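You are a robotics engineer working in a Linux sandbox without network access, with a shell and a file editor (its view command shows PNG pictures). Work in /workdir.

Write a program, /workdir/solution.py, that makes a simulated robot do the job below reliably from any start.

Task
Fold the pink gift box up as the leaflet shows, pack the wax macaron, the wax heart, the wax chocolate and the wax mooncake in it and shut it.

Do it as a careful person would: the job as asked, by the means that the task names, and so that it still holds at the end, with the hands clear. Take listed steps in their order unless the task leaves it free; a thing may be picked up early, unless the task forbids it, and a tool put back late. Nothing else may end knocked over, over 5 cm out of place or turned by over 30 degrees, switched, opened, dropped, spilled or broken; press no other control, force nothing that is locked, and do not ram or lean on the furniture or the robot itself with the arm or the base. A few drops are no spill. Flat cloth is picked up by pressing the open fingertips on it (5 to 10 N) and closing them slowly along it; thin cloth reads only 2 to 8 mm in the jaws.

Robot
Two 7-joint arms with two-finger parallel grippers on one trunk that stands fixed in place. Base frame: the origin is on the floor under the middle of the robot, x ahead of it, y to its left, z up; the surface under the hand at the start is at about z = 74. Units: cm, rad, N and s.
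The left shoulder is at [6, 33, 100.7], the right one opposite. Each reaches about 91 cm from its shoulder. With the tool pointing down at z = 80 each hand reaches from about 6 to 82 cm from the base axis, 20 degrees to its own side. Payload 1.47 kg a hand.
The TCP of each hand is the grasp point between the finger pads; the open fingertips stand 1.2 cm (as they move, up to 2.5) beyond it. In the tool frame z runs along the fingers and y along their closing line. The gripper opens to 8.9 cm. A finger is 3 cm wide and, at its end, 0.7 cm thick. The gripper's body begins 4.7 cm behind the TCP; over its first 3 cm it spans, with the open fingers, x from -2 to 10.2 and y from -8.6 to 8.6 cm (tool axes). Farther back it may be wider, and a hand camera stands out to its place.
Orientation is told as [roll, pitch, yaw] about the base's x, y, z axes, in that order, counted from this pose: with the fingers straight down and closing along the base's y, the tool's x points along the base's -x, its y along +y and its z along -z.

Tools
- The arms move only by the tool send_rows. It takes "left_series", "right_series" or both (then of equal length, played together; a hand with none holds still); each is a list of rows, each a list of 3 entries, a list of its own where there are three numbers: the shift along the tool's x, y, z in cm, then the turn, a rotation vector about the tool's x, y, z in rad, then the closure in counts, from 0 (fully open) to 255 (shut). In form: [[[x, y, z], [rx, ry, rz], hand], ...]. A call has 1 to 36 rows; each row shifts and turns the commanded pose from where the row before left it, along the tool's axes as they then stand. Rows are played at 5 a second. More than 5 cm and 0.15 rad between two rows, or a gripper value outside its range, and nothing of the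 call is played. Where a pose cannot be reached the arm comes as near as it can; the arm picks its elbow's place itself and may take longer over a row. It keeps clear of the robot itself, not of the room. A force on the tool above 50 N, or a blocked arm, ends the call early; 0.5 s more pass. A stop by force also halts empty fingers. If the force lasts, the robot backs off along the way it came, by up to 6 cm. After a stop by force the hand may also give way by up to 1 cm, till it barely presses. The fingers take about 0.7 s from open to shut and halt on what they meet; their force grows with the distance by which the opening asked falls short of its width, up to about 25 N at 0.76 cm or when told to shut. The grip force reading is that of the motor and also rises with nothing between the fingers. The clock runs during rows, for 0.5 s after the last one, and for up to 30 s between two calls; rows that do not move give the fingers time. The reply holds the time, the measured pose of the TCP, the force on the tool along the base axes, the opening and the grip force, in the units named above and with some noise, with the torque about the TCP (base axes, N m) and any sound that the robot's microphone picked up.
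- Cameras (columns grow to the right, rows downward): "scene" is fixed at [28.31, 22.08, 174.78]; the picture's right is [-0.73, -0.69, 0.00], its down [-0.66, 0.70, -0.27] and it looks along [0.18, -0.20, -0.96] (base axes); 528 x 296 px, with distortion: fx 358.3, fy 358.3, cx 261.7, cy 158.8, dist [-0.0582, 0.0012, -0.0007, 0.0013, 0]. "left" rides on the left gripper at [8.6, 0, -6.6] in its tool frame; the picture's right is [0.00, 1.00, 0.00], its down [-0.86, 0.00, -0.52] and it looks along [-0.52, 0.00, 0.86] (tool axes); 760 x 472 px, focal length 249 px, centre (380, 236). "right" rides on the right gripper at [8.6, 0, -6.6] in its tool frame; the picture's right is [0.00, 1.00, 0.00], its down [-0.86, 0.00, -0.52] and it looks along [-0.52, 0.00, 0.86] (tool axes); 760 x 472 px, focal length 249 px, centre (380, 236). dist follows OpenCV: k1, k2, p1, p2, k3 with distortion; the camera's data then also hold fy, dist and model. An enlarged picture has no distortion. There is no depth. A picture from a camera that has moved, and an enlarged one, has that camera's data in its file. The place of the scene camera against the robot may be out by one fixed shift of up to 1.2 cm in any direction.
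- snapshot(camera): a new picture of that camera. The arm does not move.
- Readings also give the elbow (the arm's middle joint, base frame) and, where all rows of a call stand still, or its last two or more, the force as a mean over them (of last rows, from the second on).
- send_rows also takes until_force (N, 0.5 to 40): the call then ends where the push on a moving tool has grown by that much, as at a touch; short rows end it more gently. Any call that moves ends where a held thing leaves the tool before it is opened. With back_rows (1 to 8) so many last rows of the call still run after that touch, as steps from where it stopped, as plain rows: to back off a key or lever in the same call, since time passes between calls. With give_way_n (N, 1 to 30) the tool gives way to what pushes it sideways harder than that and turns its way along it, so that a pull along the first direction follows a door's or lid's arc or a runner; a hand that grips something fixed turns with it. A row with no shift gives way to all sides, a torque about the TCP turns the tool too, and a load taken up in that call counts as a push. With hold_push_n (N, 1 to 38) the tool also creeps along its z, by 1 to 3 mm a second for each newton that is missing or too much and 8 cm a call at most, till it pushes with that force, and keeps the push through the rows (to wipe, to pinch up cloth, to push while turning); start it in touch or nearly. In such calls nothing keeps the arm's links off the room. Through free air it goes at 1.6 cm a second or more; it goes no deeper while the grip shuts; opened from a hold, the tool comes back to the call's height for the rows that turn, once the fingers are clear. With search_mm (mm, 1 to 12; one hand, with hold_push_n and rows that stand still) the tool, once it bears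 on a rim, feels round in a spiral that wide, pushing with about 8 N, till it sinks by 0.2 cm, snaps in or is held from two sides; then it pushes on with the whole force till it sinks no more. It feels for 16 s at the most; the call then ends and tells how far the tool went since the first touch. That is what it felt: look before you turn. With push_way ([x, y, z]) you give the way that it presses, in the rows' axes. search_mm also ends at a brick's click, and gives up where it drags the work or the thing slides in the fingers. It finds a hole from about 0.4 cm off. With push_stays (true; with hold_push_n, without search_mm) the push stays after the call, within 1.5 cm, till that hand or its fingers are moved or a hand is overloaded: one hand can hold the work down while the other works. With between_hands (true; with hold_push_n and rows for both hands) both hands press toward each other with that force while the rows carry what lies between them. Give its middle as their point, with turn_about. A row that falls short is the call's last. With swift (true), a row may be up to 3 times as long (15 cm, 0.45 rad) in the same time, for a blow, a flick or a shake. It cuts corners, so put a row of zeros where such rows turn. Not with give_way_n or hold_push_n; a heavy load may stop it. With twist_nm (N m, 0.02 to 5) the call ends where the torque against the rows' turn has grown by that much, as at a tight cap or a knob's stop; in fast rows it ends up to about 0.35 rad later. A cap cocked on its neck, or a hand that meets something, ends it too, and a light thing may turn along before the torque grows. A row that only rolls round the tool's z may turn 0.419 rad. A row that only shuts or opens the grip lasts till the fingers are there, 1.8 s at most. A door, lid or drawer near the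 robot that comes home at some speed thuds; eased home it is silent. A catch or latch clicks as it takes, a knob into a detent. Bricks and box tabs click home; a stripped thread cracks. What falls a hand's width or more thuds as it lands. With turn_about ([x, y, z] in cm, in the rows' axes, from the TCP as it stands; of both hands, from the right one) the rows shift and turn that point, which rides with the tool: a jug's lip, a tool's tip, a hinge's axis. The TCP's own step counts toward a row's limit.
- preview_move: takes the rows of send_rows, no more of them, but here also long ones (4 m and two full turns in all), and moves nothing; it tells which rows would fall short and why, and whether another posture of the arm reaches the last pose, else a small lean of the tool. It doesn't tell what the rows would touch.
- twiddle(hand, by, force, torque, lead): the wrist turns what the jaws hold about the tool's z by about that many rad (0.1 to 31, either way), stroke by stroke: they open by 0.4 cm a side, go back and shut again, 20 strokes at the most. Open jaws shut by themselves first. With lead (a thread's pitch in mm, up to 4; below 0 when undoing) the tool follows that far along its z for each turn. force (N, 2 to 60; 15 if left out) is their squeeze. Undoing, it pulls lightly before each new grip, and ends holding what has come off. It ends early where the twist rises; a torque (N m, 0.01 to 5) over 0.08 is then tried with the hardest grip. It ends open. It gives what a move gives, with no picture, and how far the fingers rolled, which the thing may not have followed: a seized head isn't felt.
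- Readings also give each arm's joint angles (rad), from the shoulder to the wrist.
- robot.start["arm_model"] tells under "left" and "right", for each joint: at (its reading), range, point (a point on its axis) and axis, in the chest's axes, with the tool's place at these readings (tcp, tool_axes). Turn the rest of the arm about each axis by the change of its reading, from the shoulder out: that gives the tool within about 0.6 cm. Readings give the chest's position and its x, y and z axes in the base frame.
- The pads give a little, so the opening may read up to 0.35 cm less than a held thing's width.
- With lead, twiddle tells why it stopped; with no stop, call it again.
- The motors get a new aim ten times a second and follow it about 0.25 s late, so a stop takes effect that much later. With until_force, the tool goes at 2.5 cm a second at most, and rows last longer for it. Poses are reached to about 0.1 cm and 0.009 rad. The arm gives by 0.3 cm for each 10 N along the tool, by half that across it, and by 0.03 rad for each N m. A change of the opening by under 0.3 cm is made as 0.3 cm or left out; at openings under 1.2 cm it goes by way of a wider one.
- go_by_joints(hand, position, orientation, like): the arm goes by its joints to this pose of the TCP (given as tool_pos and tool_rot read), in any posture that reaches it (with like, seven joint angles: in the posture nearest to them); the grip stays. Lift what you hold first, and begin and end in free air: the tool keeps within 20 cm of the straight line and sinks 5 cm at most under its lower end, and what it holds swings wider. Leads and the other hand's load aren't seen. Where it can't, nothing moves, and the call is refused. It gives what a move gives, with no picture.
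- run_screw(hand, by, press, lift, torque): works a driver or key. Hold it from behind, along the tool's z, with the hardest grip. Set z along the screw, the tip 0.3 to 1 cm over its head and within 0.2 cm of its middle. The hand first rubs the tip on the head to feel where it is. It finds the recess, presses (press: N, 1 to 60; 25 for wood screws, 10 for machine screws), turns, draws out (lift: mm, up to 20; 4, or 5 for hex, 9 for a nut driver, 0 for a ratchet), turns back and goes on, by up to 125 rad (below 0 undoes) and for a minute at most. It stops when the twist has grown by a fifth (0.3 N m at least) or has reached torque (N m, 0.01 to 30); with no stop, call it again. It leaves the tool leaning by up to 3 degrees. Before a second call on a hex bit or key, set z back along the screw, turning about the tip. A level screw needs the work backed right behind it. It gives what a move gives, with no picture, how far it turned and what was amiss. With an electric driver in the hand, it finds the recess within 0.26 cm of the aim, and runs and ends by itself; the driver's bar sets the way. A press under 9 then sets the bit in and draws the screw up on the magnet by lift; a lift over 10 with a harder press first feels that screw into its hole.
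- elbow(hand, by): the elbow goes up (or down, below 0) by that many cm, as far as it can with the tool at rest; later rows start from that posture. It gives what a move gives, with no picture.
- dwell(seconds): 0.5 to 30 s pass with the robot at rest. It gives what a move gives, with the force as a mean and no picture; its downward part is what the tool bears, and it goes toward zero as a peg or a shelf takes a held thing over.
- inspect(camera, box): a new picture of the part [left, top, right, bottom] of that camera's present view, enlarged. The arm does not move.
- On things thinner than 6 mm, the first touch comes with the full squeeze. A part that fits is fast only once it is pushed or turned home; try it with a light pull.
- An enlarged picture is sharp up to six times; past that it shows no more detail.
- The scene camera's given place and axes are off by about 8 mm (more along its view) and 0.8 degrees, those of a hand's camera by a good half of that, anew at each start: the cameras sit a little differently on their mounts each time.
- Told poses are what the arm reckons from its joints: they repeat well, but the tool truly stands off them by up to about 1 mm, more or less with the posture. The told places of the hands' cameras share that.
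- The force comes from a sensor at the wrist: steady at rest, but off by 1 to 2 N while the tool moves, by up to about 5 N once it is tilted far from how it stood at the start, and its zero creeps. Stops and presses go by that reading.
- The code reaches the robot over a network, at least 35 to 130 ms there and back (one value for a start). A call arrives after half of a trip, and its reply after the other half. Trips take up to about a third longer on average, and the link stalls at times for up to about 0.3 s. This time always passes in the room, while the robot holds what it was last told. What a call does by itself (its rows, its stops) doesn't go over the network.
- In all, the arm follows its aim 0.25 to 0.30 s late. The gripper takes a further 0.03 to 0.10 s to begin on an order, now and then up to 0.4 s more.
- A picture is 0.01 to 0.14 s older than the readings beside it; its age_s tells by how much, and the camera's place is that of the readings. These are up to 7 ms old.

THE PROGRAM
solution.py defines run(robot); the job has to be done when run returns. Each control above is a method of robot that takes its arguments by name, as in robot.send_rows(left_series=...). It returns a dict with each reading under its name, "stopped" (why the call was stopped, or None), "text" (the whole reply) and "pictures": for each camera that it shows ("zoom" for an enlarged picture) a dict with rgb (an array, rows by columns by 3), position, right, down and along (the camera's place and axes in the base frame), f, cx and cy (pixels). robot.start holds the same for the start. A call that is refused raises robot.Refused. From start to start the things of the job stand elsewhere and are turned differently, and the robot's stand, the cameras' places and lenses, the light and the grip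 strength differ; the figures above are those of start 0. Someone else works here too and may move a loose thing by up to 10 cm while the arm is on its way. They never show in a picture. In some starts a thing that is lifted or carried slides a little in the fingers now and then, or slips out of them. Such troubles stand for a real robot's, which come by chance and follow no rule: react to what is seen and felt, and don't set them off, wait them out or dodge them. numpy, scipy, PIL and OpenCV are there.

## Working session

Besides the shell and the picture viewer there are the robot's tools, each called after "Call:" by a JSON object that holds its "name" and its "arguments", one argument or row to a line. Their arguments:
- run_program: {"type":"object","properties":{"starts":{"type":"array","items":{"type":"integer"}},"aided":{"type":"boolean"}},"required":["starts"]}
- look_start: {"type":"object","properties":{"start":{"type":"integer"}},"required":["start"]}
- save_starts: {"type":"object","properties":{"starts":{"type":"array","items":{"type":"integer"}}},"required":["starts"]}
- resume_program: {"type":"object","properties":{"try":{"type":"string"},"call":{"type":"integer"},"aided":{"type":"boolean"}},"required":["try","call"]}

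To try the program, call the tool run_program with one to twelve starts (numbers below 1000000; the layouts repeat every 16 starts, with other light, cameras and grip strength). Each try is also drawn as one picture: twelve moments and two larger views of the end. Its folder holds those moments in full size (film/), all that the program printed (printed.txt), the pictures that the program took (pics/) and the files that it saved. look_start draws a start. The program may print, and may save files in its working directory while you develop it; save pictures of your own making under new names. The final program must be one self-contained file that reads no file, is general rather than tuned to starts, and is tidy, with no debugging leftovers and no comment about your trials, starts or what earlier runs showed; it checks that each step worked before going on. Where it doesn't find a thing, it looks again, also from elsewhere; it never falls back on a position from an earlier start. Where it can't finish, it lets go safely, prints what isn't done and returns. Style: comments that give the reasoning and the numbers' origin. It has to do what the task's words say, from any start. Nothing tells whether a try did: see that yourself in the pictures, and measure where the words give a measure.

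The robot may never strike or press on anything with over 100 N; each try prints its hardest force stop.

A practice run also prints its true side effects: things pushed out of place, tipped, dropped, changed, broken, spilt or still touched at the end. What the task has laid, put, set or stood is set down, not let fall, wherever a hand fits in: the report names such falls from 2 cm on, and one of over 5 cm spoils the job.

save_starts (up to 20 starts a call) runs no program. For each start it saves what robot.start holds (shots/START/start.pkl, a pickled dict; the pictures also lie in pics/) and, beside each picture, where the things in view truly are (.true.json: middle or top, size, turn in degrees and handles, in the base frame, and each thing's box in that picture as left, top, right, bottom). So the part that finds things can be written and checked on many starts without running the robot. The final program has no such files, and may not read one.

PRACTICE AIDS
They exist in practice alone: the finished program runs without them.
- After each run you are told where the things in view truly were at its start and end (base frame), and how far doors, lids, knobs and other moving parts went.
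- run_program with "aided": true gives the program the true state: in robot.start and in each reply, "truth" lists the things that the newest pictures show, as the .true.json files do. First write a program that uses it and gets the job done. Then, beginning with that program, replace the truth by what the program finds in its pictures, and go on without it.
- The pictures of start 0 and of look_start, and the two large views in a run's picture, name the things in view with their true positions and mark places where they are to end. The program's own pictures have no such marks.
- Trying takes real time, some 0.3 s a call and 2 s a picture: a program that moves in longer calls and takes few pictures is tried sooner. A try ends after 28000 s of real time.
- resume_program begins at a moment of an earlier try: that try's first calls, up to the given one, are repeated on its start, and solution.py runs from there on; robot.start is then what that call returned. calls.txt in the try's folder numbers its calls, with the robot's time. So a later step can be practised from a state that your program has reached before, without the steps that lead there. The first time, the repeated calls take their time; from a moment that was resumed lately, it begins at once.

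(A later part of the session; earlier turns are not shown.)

```bash
cd /workdir && ls src dev && wc -l src/*.py && cat dev/mk.sh && cat src/a_head.py src/b_picture.py src/c_box.py
```

```text
dev:
col.py
dbg.py
e01.py
e02.py
e03.py
e04.py
e05.py
e06.py
e07.py
e08.py
e09.py
e10.py
e11.py
e12.py
e13.py
e14.py
e15.py
e16.py
e17.py
e18.py
e19.py
e20.py
kin.py
lg.py
lib.py
maps.py
mk.sh
s6.py
s7.py
steps.py
t1.py
t2.py
t3.py
t4.py
t5.py
t6.py
vis.py

src:
a_head.py
b_picture.py
c_box.py
d_table.py
e_arm.py
f_bench.py
g_fold.py
h_lid.py
i_job.py
   73 src/a_head.py
   80 src/b_picture.py
  240 src/c_box.py
  139 src/d_table.py
  243 src/e_arm.py
  331 src/f_bench.py
  211 src/g_fold.py
  206 src/h_lid.py
  150 src/i_job.py
 1673 total
#!/bin/sh
# mk.sh            -> final program;  mk.sh dev/dbg.py [test.py] -> with logging
cd /workdir; cat src/[a-z]_*.py "$@" > solution.py; python3 -m py_compile solution.py; python3 -m pyflakes solution.py 2>/dev/null
"""Fold the pink gift box as its leaflet shows, pack the four wax sweets and shut it.

Lengths are in cm, forces in N and angles in degrees. The box frame has its origin on the
table under the middle of the box's base; +u runs along the front wall toward the robot,
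+v toward the lid (the robot's right) and +z up.
"""
import re
from contextlib import suppress
from itertools import product

import cv2
import numpy as np
from scipy.ndimage import distance_transform_edt, map_coordinates
from scipy.spatial.transform import Rotation

TABLE = 74.0  # height of the table top, as the task gives it
X, Y, Z = np.eye(3)


class Trouble(Exception):
    """Something did not go as it should."""


def vec(*values):
    return np.array(values, float)


def norm(vector):
    return float(np.linalg.norm(vector))


def unit(vector):
    return np.asarray(vector, float) / norm(vector)


def sin(angle):
    return np.sin(np.radians(angle))


def cos(angle):
    return np.cos(np.radians(angle))


def heading(vector):
    return float(np.degrees(np.arctan2(vector[1], vector[0])))


def wrap(angle):
    return (angle + 180) % 360 - 180


def turn(axis, angle):
    """Matrix of a turn about a unit axis."""
    cross = np.array([[0, -axis[2], axis[1]], [axis[2], 0, -axis[0]], [-axis[1], axis[0], 0]])
    return np.eye(3) + sin(angle) * cross + (1 - cos(angle)) * cross @ cross


def level(angle):
    """The level unit vector with that heading."""
    return vec(cos(angle), sin(angle), 0)


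def aim(fingers, camera):
    """Tool axes with z along `fingers` and x, the camera's side, toward `camera`."""
    z = unit(fingers)
    x = unit(camera - z * (z @ camera))
    return np.column_stack([x, np.cross(z, x), z])


def leaning(lean_u, lean_v, camera):
    """Tool axes pointing down, with the wrist leant over toward +u and +v by these angles."""
    return aim(vec(-sin(lean_u) / cos(lean_u), -sin(lean_v) / cos(lean_v), -1), camera)


# ---------------------------------------------------------------------------- pictures

class Camera:
    """What is learnt about one hand camera: its colour cast and how it sits on its mount."""

    def __init__(self):
        self.grey = None  # the table top's red, green and blue in this camera
        self.mount = np.zeros(6)  # shift along and turn about the picture's own axes


class Picture:
    """A hand-camera picture, its colours given as log ratios against the grey table top.

    Such ratios hardly change with the light, with shadows or with the camera's colour cast.
    """

    def __init__(self, shot, camera):
        self.camera = camera
        self.told_place = np.array(shot["position"], float)
        self.told_axes = np.column_stack([shot["right"], shot["down"], shot["along"]])
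        self.focal, self.centre = shot["f"], vec(shot["cx"], shot["cy"])
        rgb = cv2.GaussianBlur(np.array(shot["rgb"], np.float32), (0, 0), 0.8) + 4
        self.size = vec(rgb.shape[1], rgb.shape[0])
        if camera.grey is None:
            camera.grey = self.table_colour(rgb)
        rgb /= camera.grey
        self.red = np.log(rgb[..., 0] / rgb[..., 1])
        self.blue = np.log(rgb[..., 2] / rgb[..., 1])
        self.light = np.log(rgb[..., 1])
        self.flush = rgb[..., 0] - rgb[..., 1]  # linear in the pixels, so its edges are unbiased
        # The card reads red 0.35, blue 0.04, and up to red 0.6 in the shade of its own walls.
        self.pink = np.clip(np.minimum.reduce([
            self.red / 0.3, (0.8 - self.red) / 0.15, (0.22 - abs(self.blue - 0.04)) / 0.1]), 0, 1)
        # The table's colour keeps within 0.01 of its mean; floor and paper are 0.1 or more off.
        self.bare = np.float32((np.hypot(self.red, self.blue) < 0.055) & (self.light > -0.9))
        self.bare[-60:] = 0  # the gripper's own grey body fills these rows
        self.finger = np.float32((self.light < -0.9) & (self.red < 0.17))

    def table_colour(self, rgb):
        """Median of the colourless pixels where the hands work, which is mostly bare table."""
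        x, y = np.meshgrid(np.arange(46, 66, 0.5), np.arange(-42, 42, 0.5))
        pixels = self.project(np.column_stack([x.ravel(), y.ravel(), np.full(x.size, TABLE)]))
        pixels = pixels[self.shows(pixels)].astype(int)
        colours = rgb[pixels[:, 1], pixels[:, 0]]
        ratios = np.log(colours[:, [0, 2]] / colours[:, [1]])
        plain = (abs(ratios) < 0.22).all(1) & (colours[:, 1] > 0.5 * np.median(colours[:, 1]))
        green = np.median(colours[plain, 1])
        red, blue = np.exp(np.median(ratios[plain], 0))
        return np.float32([red, 1, blue]) * green

    @property
    def place(self):
        return self.told_place + self.told_axes @ self.camera.mount[:3]

    @property
    def axes(self):
        return self.told_axes @ Rotation.from_rotvec(self.camera.mount[3:], True).as_matrix()

    def project(self, points):
        local = (points - self.place) @ self.axes
        return self.centre + self.focal * local[..., :2] / np.maximum(local[..., 2:], 1e-3)

    def rays(self, pixels):
        plane = (pixels - self.centre) / self.focal
        return np.column_stack([plane, np.ones(len(plane))]) @ self.axes.T

    def ground(self, pixels, height):
        """Where the pixels' rays meet the level plane at that height over the table."""
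        rays = self.rays(pixels)
        reach = (TABLE + height - self.place[2]) / np.minimum(rays[:, 2:], -1e-3)
        return (self.place + rays * reach)[:, :2]

    def shows(self, pixels, margin=2):
        return ((pixels >= margin) & (pixels < self.size - 1 - margin)).all(-1)

    @staticmethod
    def read(layer, pixels):
        return map_coordinates(layer, [pixels[..., 1], pixels[..., 0]], order=1, prefilter=False)


# ---------------------------------------------------------------------------- the box

def mirrored(half):
    return half + [(-u, v) for u, v in reversed(half)]


def blank_panels():
    """name: (parent, point on its crease, way from the crease into the panel, outline).

    All in the flat blank's u and v, measured in enlarged pictures of it.
    """
    panels = {
        "base": (None, None, None, mirrored([(7.65, -5.9), (7.65, 5.9)])),
        "front wall": ("base", (0, -5.9), (0, -1), mirrored([(7.8, -5.9), (7.8, -9.8)])),
        "wall top": ("front wall", (0, -9.8), (0, -1), mirrored([(7.4, -9.8), (7.4, -10.5)])),
        "inner wall": ("wall top", (0, -10.5), (0, -1), mirrored(
            [(7.4, -10.5), (7.15, -14.2), (5.9, -14.2), (5.8, -14.5), (2.7, -14.5), (2.6, -14.2)])),
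        "back wall": ("base", (0, 5.9), (0, 1), mirrored([(7.7, 5.9), (7.7, 9.8)])),
        "lid": ("back wall", (0, 9.8), (0, 1), mirrored([(7.25, 9.8), (7.25, 20.65)])),
        "flap": ("lid", (0, 20.65), (0, 1), mirrored([(6.8, 20.65), (5.6, 23.8)])),
    }
    wing = [(7.25, 10.4), (7.9, 10.55), (8.5, 11.0), (9.15, 11.75), (9.75, 12.65), (10.37, 13.95),
            (10.37, 18.85), (7.25, 20.05)]
    for name, s in (("near", 1), ("far", -1)):
        side = [(7.65, -5.6), (11.6, -5.6), (11.6, 5.6), (7.65, 5.6)]
        panels[name + " side"] = ("base", (s * 7.65, 0), (s, 0), [(s * u, v) for u, v in side])
        panels[name + " wing"] = ("lid", (s * 7.25, 0), (s, 0), [(s * u, v) for u, v in wing])
        for end, e, tip in (("back", 1, 10.3), ("front", -1, 10.6)):
            ear = [(7.97, 5.6), (11.42, 5.6), (11.42, tip - 2.05), (10.45, tip), (7.97, tip)]
            panels[f"{name} {end} ear"] = (
                name + " side", (0, e * 5.6), (0, e), [(s * u, e * v) for u, v in ear])
    return panels


PANELS = blank_panels()
NAMES = list(PANELS)
HALF = 0.15  # half the card's thickness; the creases lie in its middle


class Blank:
    """The flat blank as a raster of panel numbers, with points along its panels' edges."""

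    CELL, CORNER = 0.05, vec(-13, -16)

    def __init__(self):
        self.raster = np.full((820, 520), -1, np.int16)
        for number, panel in enumerate(PANELS.values()):
            outline = np.round((np.array(panel[3]) - self.CORNER) / self.CELL).astype(np.int32)
            cv2.fillPoly(self.raster, [outline], number)
        rows = []
        for number, panel in enumerate(PANELS.values()):
            outline = np.array(panel[3], float)
            sense = np.sign(cv2.contourArea(np.float32(outline), oriented=True))
            for a, b in zip(outline, np.roll(outline, -1, 0)):
                count = int(norm(b - a) / 0.45)
                outward = sense * unit([b[1] - a[1], a[0] - b[0]])
                rows += [[number, *(a + (b - a) * (i + 0.5) / count), *outward] for i in range(count)]
        rows = np.array(rows)
        self.panel, self.point, self.outward = rows[:, 0].astype(int), rows[:, 1:3], rows[:, 3:]
        self.cut = self.panel_at(self.point + 0.1 * self.outward) < 0
        grid = np.mgrid[-11:11.1:1.8, -13.6:24:1.8].reshape(2, -1).T
        self.inside = grid[self.panel_at(grid) >= 0]

    def panel_at(self, points):
        cells = np.round(np.clip((points - self.CORNER) / self.CELL, 0, [519, 819])).astype(int)
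        return self.raster[cells[..., 1], cells[..., 0]]


BLANK = Blank()


class Box:
    """The box as it is believed to stand: place, yaw and the angle of every crease."""

    def __init__(self, x, y, yaw):
        self.state = dict.fromkeys(NAMES[1:], 0.0) | {"x": x, "y": y, "yaw": yaw}

    def __getitem__(self, key):
        return self.state[key]

    def __setitem__(self, key, value):
        self.state[key] = float(value)

    @property
    def origin(self):
        return vec(self["x"], self["y"], TABLE)

    @property
    def axes(self):
        return turn(Z, self["yaw"])

    def to_world(self, points):
        return self.origin + np.asarray(points, float) @ self.axes.T

    def from_world(self, points):
        return (points - self.origin) @ self.axes

    def placings(self):
        """Per panel the turn and shift that take flat (u, v, off its middle) to the world."""
        placed = {"base": (self.axes, self.origin + HALF * Z)}
        for name in NAMES[1:]:
            parent, point, way, _ = PANELS[name]
            axes, shift = placed[parent]
            folded = axes @ turn(vec(way[1], -way[0], 0), self[name])
            placed[name] = folded, shift + (axes - folded) @ vec(*point, 0)
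        return tuple(map(np.array, zip(*placed.values())))

    def points(self, panel, flat, off=0.0):
        axes, shifts = self.placings()
        local = np.column_stack([flat, np.broadcast_to(off, len(flat))])
        return np.einsum("nij,nj->ni", axes[panel], local) + shifts[panel]

    def blocked(self, picture, pixels, depth=np.inf, but=-1):
        """Which of the pixels show a panel, other than `but`, nearer than that depth."""
        rays, place = picture.rays(pixels), picture.place
        hit = np.zeros(len(pixels), bool)
        for number, (axes, shift) in enumerate(zip(*self.placings())):
            start, way = (place - shift) @ axes, rays @ axes
            for off in (-HALF, HALF):
                far = (off - start[2]) / np.where(abs(way[:, 2]) < 1e-6, 1e-6, way[:, 2])
                on = BLANK.panel_at(start[:2] + far[:, None] * way[:, :2]) == number
                hit |= on & (far > 0) & (far < depth) & (but != number)
        return hit

    def edges(self, picture, reach, panels=None):
        """Look for the panels' edges in a picture, within `reach` cm of where they should be.

        An edge can be seen where the pink ends: against the background, or at the card's
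        black and white cut face. Returns those edge points and what was found for each.
        """
        keep = np.isin(BLANK.panel, range(len(NAMES)) if panels is None else panels)
        panel, flat, outward = BLANK.panel[keep], BLANK.point[keep], BLANK.outward[keep]
        normals = self.placings()[0][panel][:, :, 2]
        middle = self.points(panel, flat)
        face = HALF * np.sign(((picture.place - middle) * normals).sum(1))
        pixel = picture.project(self.points(panel, flat, face))
        along = picture.project(self.points(panel, flat + 0.1 * outward[:, ::-1] * [1, -1], face))
        across = (along - pixel)[:, ::-1] * [1, -1]
        across /= np.linalg.norm(across, axis=1, keepdims=True) + 1e-9
        inner = picture.project(self.points(panel, flat - 0.6 * outward, face))
        room = ((pixel - inner) * across).sum(1)
        across *= np.sign(room)[:, None]
        cut_width = ((picture.project(self.points(panel, flat, -face)) - pixel) * across).sum(1)
        depth = (middle - picture.place) @ picture.axes[:, 2]
        on_cut = BLANK.cut[keep] & (cut_width > 2.5)
        on_cut &= ~self.blocked(picture, picture.project(middle), depth - 0.1, panel)
        on_outline = ~self.blocked(picture, pixel + 3 * across)
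        seen = (on_cut | on_outline) & (abs(room) > 2) & (depth > 3) & picture.shows(pixel, 8)
        seen &= picture.read(picture.finger, pixel - 3 * across) < 0.3
        panel, flat, face, pixel, across, depth = (
            a[seen] for a in (panel, flat, face, pixel, across, depth))

        scale = picture.focal / depth  # pixels to the cm
        steps = np.maximum(reach * scale, 1.5)[:, None] * np.linspace(-1, 1, 25)

        def line(layer, offsets):
            return picture.read(layer, pixel[:, None] + offsets[..., None] * across[:, None])

        def fall(offsets):
            return line(picture.flush, offsets - 1) - line(picture.flush, offsets + 1)

        ends = (line(picture.pink, steps - 2.5) > 0.6) & (line(picture.pink, steps + 2) < 0.55)
        strength = np.where(ends, fall(steps), 0) * np.linspace(1, 0.6, 13)[abs(np.arange(-12, 13))]
        best = strength.argmax(1)
        near = steps[np.arange(len(best)), best, None] + np.linspace(-1.5, 1.5, 7)
        weight = np.maximum(fall(near), 0) ** 2 + 1e-9
        offset = (near * weight).sum(1) / weight.sum(1)
        return {"panel": panel, "flat": flat, "face": face, "across": across, "scale": scale,
                "target": pixel + offset[:, None] * across, "offset": offset,
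                "found": (strength.max(1) > 0.03) & (abs(offset) < steps[:, -1] + 0.5)}

    def support(self, pictures, panels=None, reach=0.25):
        """The share of the edge points that should be visible and are found."""
        found = np.concatenate([self.edges(p, reach, panels)["found"] for p in pictures])
        return found.sum() / (len(found) + 4)

    def fit(self, pictures, creases=(), cameras=(), reach=1.0):
        """Move the model onto the edges in the pictures by robust Gauss-Newton steps.

        The place and yaw are always free; so are the creases and camera mounts named.
        """
        # Each unknown comes with the size of change that is to be expected of it.
        unknowns = [(self.state, "x", 1), (self.state, "y", 1), (self.state, "yaw", 3)]
        unknowns += [(self.state, name, 10) for name in creases]
        unknowns += [(camera.mount, i, 0.3) for camera in cameras for i in range(6)]
        spread = vec(*(size for _, _, size in unknowns))
        first = vec(*(store[key] for store, key, _ in unknowns))
        for reach in np.geomspace(reach, 0.25, 6):
            matches = [(p, self.edges(p, reach)) for p in pictures]

            def misses():
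                return np.concatenate([
                    ((p.project(self.points(m["panel"], m["flat"], m["face"])) - m["target"])
                     * m["across"]).sum(1)[m["found"]] for p, m in matches])

            miss, slopes = misses(), []
            for store, key, size in unknowns:
                store[key] += 0.01 * size
                slopes.append((misses() - miss) / 0.01)
                store[key] -= 0.01 * size
            slopes = np.array(slopes).T
            moved = (vec(*(store[key] for store, key, _ in unknowns)) - first) / spread
            step = np.zeros(len(unknowns))
            for slack in (12 * reach, 6 * reach, 4 * reach):  # pixels
                weighted = slopes.T / (1 + ((miss + slopes @ step) / slack) ** 2) ** 2
                step = -np.linalg.solve(weighted @ slopes + 4 * np.eye(len(step)),
                                        weighted @ miss + 4 * moved)
            for (store, key, size), change in zip(unknowns, step):
                store[key] += change * size
        return self.support(pictures)

    def scan(self, pictures, creases, options):
        """Give the creases that row of angles at which their panels' edges are best found."""
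        panels = [i for i, name in enumerate(NAMES) if {name, PANELS[name][0]} & set(creases)]
        scores = []
        for angles in options:
            self.state.update(zip(creases, angles))
            scores.append(self.support(pictures, panels))
        best = np.argmax(np.convolve(np.pad(scores, 1, "edge"), [0.3, 1, 0.3], "valid"))
        self.state.update(zip(creases, options[best]))

    def search(self, pictures, span, swing):
        """Coarse search for place and yaw: pink on the panels and none just around them."""
        inside = self.points(BLANK.panel_at(BLANK.inside), BLANK.inside)
        ring = self.points(BLANK.panel, BLANK.point + 1.2 * BLANK.outward)[BLANK.cut][::3]
        shifts = np.mgrid[-span:span + 0.1, -span:span + 0.1, 0:1].reshape(3, -1, 1).transpose(1, 2, 0)
        yaws = self["yaw"] + np.arange(-swing, swing + 0.1, 4)
        score = np.zeros((len(yaws), len(shifts)))
        for picture in pictures:
            outside = ring[~self.blocked(picture, picture.project(ring))]
            for points, sign in ((inside, 1), (outside, -0.5)):
                local = self.from_world(points)
                for i, yaw in enumerate(yaws):
                    pixels = picture.project(self.origin + local @ turn(Z, yaw).T + shifts)
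                    score[i] += sign * picture.read(picture.pink, pixels).sum(1)
        i, j = np.unravel_index(score.argmax(), score.shape)
        self["x"], self["y"] = (self.origin + shifts[j, 0])[:2]
        self["yaw"] = yaws[i]
```

```bash
cd /workdir && cat src/d_table.py src/e_arm.py
```

```text
# ---------------------------------------------------------------------------- the sweets

SIZES = {  # sides of the smallest rectangle round each, and its height; in the task's order
    "macaron": (4.2, 4.1, 2.0), "heart": (3.9, 3.7, 1.8),
    "chocolate": (4.8, 3.2, 1.7), "mooncake": (4.1, 4.0, 1.9),
}


def wax_mask(name, picture):
    """Pixels in that sweet's colour. The limits lie half way to the table's and the card's."""
    red, blue, light = picture.red, picture.blue, picture.light
    if name == "macaron":  # green: red -0.34, blue -0.45
        return (red < -0.14) & (blue < -0.2)
    if name == "heart":  # red: red 0.93, blue 0.08
        return (red > 0.68) & (blue > -0.25)
    if name == "chocolate":  # brown: red 0.41, blue -0.26, light -1.13
        return (red > 0.22) & (blue < -0.13) & (light < -0.6)
    return (red > 0.12) & (blue < -0.45)  # yellow: red 0.30, blue -0.78


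class Sweet:
    """A sweet's outline on the table, as one picture shows it."""

    def __init__(self, name, outline):
        self.name, self.outline, self.height = name, outline, SIZES[name][2]
        _, sides, angle = cv2.minAreaRect(np.float32(outline))
        moments = cv2.moments(np.float32(outline))
        self.centre = vec(moments["m10"], moments["m01"]) / moments["m00"]
        self.yaw = angle + 90 * (sides[1] > sides[0])
        self.misfit = abs(vec(max(sides), min(sides)) - SIZES[name][:2]).max()

    def width(self, angle):
        return np.ptp(self.outline @ vec(cos(angle), sin(angle)))

    def middle(self, angle):
        """The middle of its extent along and across a direction."""
        axes = turn(Z, angle)[:2, :2]
        extent = self.outline @ axes
        return axes @ (extent.max(0) + extent.min(0)) / 2


def find_sweet(name, pictures):
    """The best sighting of a sweet, or None. Colour, size and a plain surround must agree."""
    best, least = None, np.inf
    for picture in pictures:
        mask = cv2.morphologyEx(np.uint8(wax_mask(name, picture)), cv2.MORPH_OPEN, np.ones((3, 3)))
        mask = cv2.dilate(mask, np.ones((3, 3)))  # the blurred rim belongs to the sweet too
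        for contour in cv2.findContours(mask, cv2.RETR_EXTERNAL, cv2.CHAIN_APPROX_NONE)[0]:
            hull = cv2.convexHull(contour)
            if cv2.contourArea(contour) < max(120, 0.75 * cv2.contourArea(hull)):
                continue
            hull = hull[:, 0].astype(float)
            if not picture.shows(hull, 3).all():
                continue
            # The silhouette spans both the foot and the top, so the outline is what its
            # shadows on those two levels have in common.
            foot, top = (np.float32(picture.ground(hull, share * SIZES[name][2]))
                         for share in (0.1, 0.9))
            area, outline = cv2.intersectConvexConvex(foot, top)
            if not 6 < area < 25:
                continue
            sweet = Sweet(name, outline[:, 0].astype(float))
            ring = hull.mean(0) + 1.3 * (contour[:, 0] - hull.mean(0))
            plain = picture.read(np.maximum(picture.bare, picture.pink), ring).mean()
            distance = norm(picture.place - vec(*sweet.centre, TABLE))
            doubt = sweet.misfit + distance / 25 + (1 - plain)
            if sweet.misfit < 0.75 and plain > 0.55 and distance < 55 and doubt < least:
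                best, least = sweet, doubt
    return best


# ---------------------------------------------------------------------------- the table

def disc(radius):
    size = 2 * round(radius / Table.CELL) + 1
    return cv2.getStructuringElement(cv2.MORPH_ELLIPSE, (size, size))


class Table:
    """A map of the table top: its near edge, and how high the things that stand on it reach."""

    CELL, CORNER, SHAPE = 0.4, vec(16, -60), (200, 300)

    def __init__(self, pictures, box, sweets):
        self.points = self.CORNER + self.CELL * np.moveaxis(np.indices(self.SHAPE), 0, -1)
        self.edge = self.near_edge(pictures)
        self.on_top = self.points[..., 0] > self.edge + 1
        # Space is empty wherever some picture sees bare table through it. The box and the
        # sweets are left out, since they move.
        outlines = [box.points(BLANK.panel, BLANK.point)] + [s.outline for s in sweets]
        known = cv2.dilate(np.max([self.covered(o) for o in outlines], 0), disc(1.2))
        filled = self.on_top & (known == 0)
        self.clutter = np.zeros(self.SHAPE, np.float32)
        views = [(p, cv2.erode(p.bare, np.ones((3, 3)))) for p in pictures]
        for height in np.arange(0, 26, 0.5):
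            points = np.column_stack([self.points[filled], np.full(filled.sum(), TABLE + height)])
            filled[filled] = np.max([p.read(bare, p.project(points)) for p, bare in views], 0) < 0.5
            if height == 0:  # specks of grain and slivers along outlines are no things
                filled = cv2.morphologyEx(np.uint8(filled), cv2.MORPH_OPEN, disc(0.8)) > 0
            self.clutter += 0.5 * filled

    @staticmethod
    def near_edge(pictures):
        """The x at which the warm-coloured floor gives way to the grey top."""
        xs = np.arange(20, 60, 0.25)
        points = np.stack(np.meshgrid(xs, np.arange(-40, 40, 0.5), TABLE, indexing="ij"), -1)
        steps = 0
        for picture in pictures:
            pixels = picture.project(points[:, :, 0])
            warmth = picture.read(picture.red - picture.blue, pixels)
            clear = picture.shows(pixels) & (picture.read(picture.pink + picture.finger, pixels) < 0.5)
            step = np.clip(warmth[:-4] - warmth[4:], -0.05, 0.05) * clear[:-4]
            steps = steps + (step * picture.read(picture.bare, pixels[4:])).sum(1)
        return xs[2:-2][np.argmax(steps)]

    def cells(self, points):
        cells = np.round((points[..., :2] - self.CORNER) / self.CELL).astype(np.int32)
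        return np.clip(cells, 0, np.array(self.SHAPE, np.int32) - 1)

    def read(self, layer, points):
        return layer[tuple(np.moveaxis(self.cells(points), -1, 0))]

    def covered(self, points):
        """Mask of the cells inside the convex hull of the points."""
        hull = cv2.convexHull(np.ascontiguousarray(self.cells(points)[:, ::-1]))
        return cv2.fillConvexPoly(np.zeros(self.SHAPE, np.uint8), hull, 1)

    def heights(self, box, sweets):
        """How high things reach in each cell, with the box and these sweets put in."""
        heights = self.clutter.copy()
        for sweet in sweets:
            heights = np.maximum(heights, self.covered(sweet.outline) * np.float32(sweet.height + 0.3))
        flat = np.mgrid[-12:12:0.25, -15:24:0.25].reshape(2, -1).T
        flat = flat[BLANK.panel_at(flat) >= 0]
        card = box.points(BLANK.panel_at(flat), flat)
        np.maximum.at(heights, tuple(self.cells(card).T), card[:, 2] + HALF - TABLE)
        return heights


# ---------------------------------------------------------------------------- the arms

OPEN = 8.89  # the opening at 0 counts; it falls evenly to nothing at 255
DOWN = np.diag([-1.0, 1.0, -1.0])  # the tool's axes at zero roll, pitch and yaw
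WRIST = 17.4  # from the shut fingertips back to the wrist's bend
REACH = 69.0  # level distance from the shoulder up to which the wrist still works freely
STIFFNESS = 20.0  # N for each cm by which a hand is held off its commanded pose


def beyond(width):
    """How far the fingertips stand beyond the TCP; they swing on an arc as they close."""
    return np.interp(width, [0, 1.9, 4.4, 6.7, OPEN], [2.43, 2.51, 2.38, 1.94, 1.24])


class Hand:
    """One arm, steered by a point on its fingertips that is given in the box frame.

    A pose is (TCP, tool axes, opening) in the base frame; `pose` holds the commanded one.
    """

    def __init__(self, rig, name, side):
        self.rig, self.name, self.side = rig, name, side
        self.shoulder = vec(6, 33 * side, 100.7)
        self.camera = Camera()
        self.pad = np.zeros(3)  # steer the pad on this side; if zero, the middle between them
        self.zero = np.zeros(3)
        self.push = 0
        self.pose = *self.measured, self.read("width")

    def read(self, key):
        return self.rig.reading[f"{self.name}_{key}"]

    @property
    def measured(self):
        axes = Rotation.from_euler("xyz", self.read("tool_rot")).as_matrix() @ DOWN
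        return vec(*self.read("tool_pos")), axes

    def sync(self):
        """Take the measured pose as the commanded one, as the robot does after a stop."""
        self.pose = *self.measured, self.pose[2]

    def steered(self, place, axes, width):
        side = np.sign(axes[:, 1] @ self.rig.box.axes @ self.pad)
        return place + axes @ vec(0, side * width / 2, beyond(width))

    @property
    def tip(self):
        """Where the steered point is."""
        return self.rig.box.from_world(self.steered(*self.measured, self.pose[2]))

    @property
    def goal(self):
        """Where the steered point is told to be."""
        return self.rig.box.from_world(self.steered(*self.pose))

    @property
    def force(self):
        mean = self.rig.reading.get(self.name + "_mean force", self.read("contact_force"))
        return vec(*mean) @ self.rig.box.axes - self.zero

    def tare(self):
        self.zero = self.zero + self.force

    def at(self, point, axes=None, width=None):
        """The pose that brings the steered point there; axes and opening stay unless given."""
        axes = self.pose[1] if axes is None else self.rig.box.axes @ axes
        width = self.pose[2] if width is None else width
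        return self.rig.box.to_world(point) - self.steered(0, axes, width), axes, width

    def go(self, *poses, **options):
        return self.rig.move({self: poses}, **options)

    def to(self, point, axes=None, width=None, **options):
        return self.go(self.at(point, axes, width), **options)

    def by(self, shift, **options):
        return self.to(self.goal + shift, **options)

    def along(self, points, **options):
        return self.go(*map(self.at, points), **options)

    def grip(self, width):
        """Open or shut the fingers where they are, and return the opening that results."""
        self.go(*[(*self.pose[:2], width)] * 4)
        return self.read("width")

    def outward(self, place):
        return heading(place[:2] - self.shoulder[:2])

    def stretch(self, place):
        return norm(place[:2] - self.shoulder[:2])

    def posture(self, place, axes):
        """Joint angles for a pose with the arm in one upright plane, clear of the room's walls.

        Found by damped least squares on the robot's own arm model, its third joint held at 0.
        """
        model, chest = self.rig.arm_model[self.name], vec(*self.rig.reading["chest position"])

        def forward(angles):
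            turned, shift, points, ways = np.eye(3), np.zeros(3), [], []
            for point, axis, change in zip(chest + model["point"], model["axis"], angles - model["at"]):
                points.append(turned @ point + shift)
                ways.append(turned @ axis)
                step = turn(axis, np.degrees(change))
                shift, turned = shift + turned @ (point - step @ point), turned @ step
            tool = turned @ np.transpose(model["tool_axes"])
            return turned @ (chest + model["tcp"]) + shift, tool, np.array(points), np.array(ways)

        # The first and last joints count the other way round in the left arm.
        twist = wrap(heading(axes[:, 0]) - self.outward(place))
        angles = vec(-self.side * np.radians(self.outward(place)), 0.3, 0, 1.9, 0, 0.95,
                     self.side * np.radians(twist))
        free = [0, 1, 3, 4, 5, 6]
        for _ in range(60):
            tcp, tool, points, ways = forward(angles)
            miss = np.r_[(place - tcp) / 30, Rotation.from_matrix(axes @ tool.T).as_rotvec()]
            if norm(miss) < 1e-3:
                break
            slopes = np.vstack([np.cross(ways, tcp - points).T / 30, ways.T])[:, free]
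            step = slopes.T @ np.linalg.solve(slopes @ slopes.T + 1e-3 * np.eye(6), miss)
            angles[free] += step * min(1, 0.2 / abs(step).max())
        return np.clip(np.radians(wrap(np.degrees(angles))), -3.05, 3.05)

    def rise(self, height):
        if self.rig.holder is self:
            self.rig.holder = None
        if self.goal[2] < height - 0.5:
            self.by(Z * (height - self.goal[2]), step=4.5)

    def swing(self, pose):
        """Go through free air by the joints, which also brings a drifted elbow back."""
        place, axes, width = pose
        turns = Rotation.from_matrix(axes @ DOWN).as_euler("xyz")
        self.rig.call("go_by_joints", hand=self.name, position=place.tolist(),
                      orientation=turns.tolist(), like=self.posture(place, axes).tolist())
        self.pose = place, axes, self.pose[2]
        if abs(width - self.pose[2]) > 0.05:
            self.go(pose)

    def travel(self, point, axes, width=0.0):
        """Rise, then swing to a pose that is well above everything."""
        self.pad = np.zeros(3)
        self.rise(min(point[2], 12))
        self.swing(self.at(point, axes, width))

    def press(self, point, axes, push):
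        """Come down on a point with shut fingers, and hold the box there with that push."""
        self.pad = np.zeros(3)
        self.to(point + 1.6 * Z, axes, 0.0)
        self.tare()
        self.to(point - Z, step=0.25, until_force=3)
        self.push = push
        for _ in range(7):
            if abs(self.force[2] - push) < 1.5 and norm(self.force[:2]) < 2:
                break
            self.go(self.trimmed(limit=0.5))
        if self.force[2] < push / 2:
            raise Trouble("the hand found nothing to press on")
        self.rig.holder = self

    def trimmed(self, against=0, limit=0.3):
        """The pose that restores the push and leaves just that sideways force on the hand."""
        miss = self.force - against - self.push * Z
        return self.at(self.goal + np.clip(miss / (1.15 * STIFFNESS), -limit, limit))

    def rows(self, poses, step):
        """Cut straight moves through the poses into steps that one row may make."""
        cut, (place, axes, _) = [], self.pose
        for goal, goal_axes, width in poses:
            turning = Rotation.from_matrix(axes.T @ goal_axes).as_rotvec()
            count = int(max(norm(goal - place) / step, norm(turning) / 0.135) + 1 - 1e-6) or 1
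            cut += [(place + (goal - place) * share,
                     axes @ Rotation.from_rotvec(turning * share).as_matrix(), width)
                    for share in np.arange(1, count + 1) / count]
            place, axes = goal, goal_axes
        return cut

    def row(self, pose):
        """The row that takes the commanded pose on to this one."""
        (place, axes, _), self.pose = self.pose, pose
        return [(axes.T @ (pose[0] - place)).tolist(),
                Rotation.from_matrix(axes.T @ pose[1]).as_rotvec().tolist(),
                float(np.clip(255 * (1 - pose[2] / OPEN), 0, 255))]


class Rig:
    """Both arms and the box that they work on."""

    def __init__(self, robot):
        self.robot, self.reading, self.arm_model = robot, robot.start, robot.start["arm_model"]
        self.box = Box(55, 0, 180)  # in front of the robot, until the pictures tell better
        self.hands = self.left, self.right = Hand(self, "left", 1), Hand(self, "right", -1)
        self.holder = None  # the hand that presses the box on the table
        self.carrier = None  # the hand that holds a sweet
        self.clicked = False

    def call(self, tool, **arguments):
        held_at = self.holder and self.holder.steered(*self.holder.measured, 0)
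        try:
            self.reading = getattr(self.robot, tool)(**arguments)
        except self.robot.Refused as refusal:
            raise Trouble(f"the robot refused a move ({refusal})") from None
        if self.holder:  # the card sticks to the fingers better than to the table
            shift = self.holder.steered(*self.holder.measured, 0) - held_at
            self.box["x"], self.box["y"] = (self.box.origin + shift)[:2]
        self.clicked |= "click" in self.reading["text"]
        return self.reading["stopped"] or ""

    def wait(self, seconds):
        self.call("dwell", seconds=seconds)

    def picture(self, hand):
        return Picture(self.robot.snapshot(camera=hand.name)["pictures"][hand.name], hand.camera)

    def move(self, paths, step=3.0, restarts=4, **options):
        """Move hands together through their poses. Tells whether a touch ended the move."""
        paths = {hand: hand.rows(poses, step) for hand, poses in paths.items()}
        count = max(map(len, paths.values()))
        paths = {hand: path + path[-1:] * (count - len(path)) for hand, path in paths.items()}
        for first in range(0, count, 36):
            series = {hand.name + "_series": [hand.row(pose) for pose in path[first:first + 36]]
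                      for hand, path in paths.items()}
            stopped = self.call("send_rows", **series, **options)
            if not stopped and "out of reach" not in self.reading["text"]:
                continue
            short = max(norm(hand.measured[0] - hand.pose[0]) for hand in paths)
            for hand in self.hands:
                if hand in paths or hand.name + " hand" in stopped:
                    hand.sync()
            if "as much as was asked" in stopped:
                return True
            if "left the tool" in stopped and not self.carrier and restarts:
                # Card that springs off an open finger ends a call too; the rest is still due.
                row = re.search(r"row (\d+)", stopped)
                rest = min(first + (int(row[1]) if row else 36), count) - 1
                return self.move({hand: path[rest:] for hand, path in paths.items()},
                                 step, restarts - 1, **options)
            if stopped or short > 1:
                raise Trouble(stopped or "a pose was out of reach")
        return False
```

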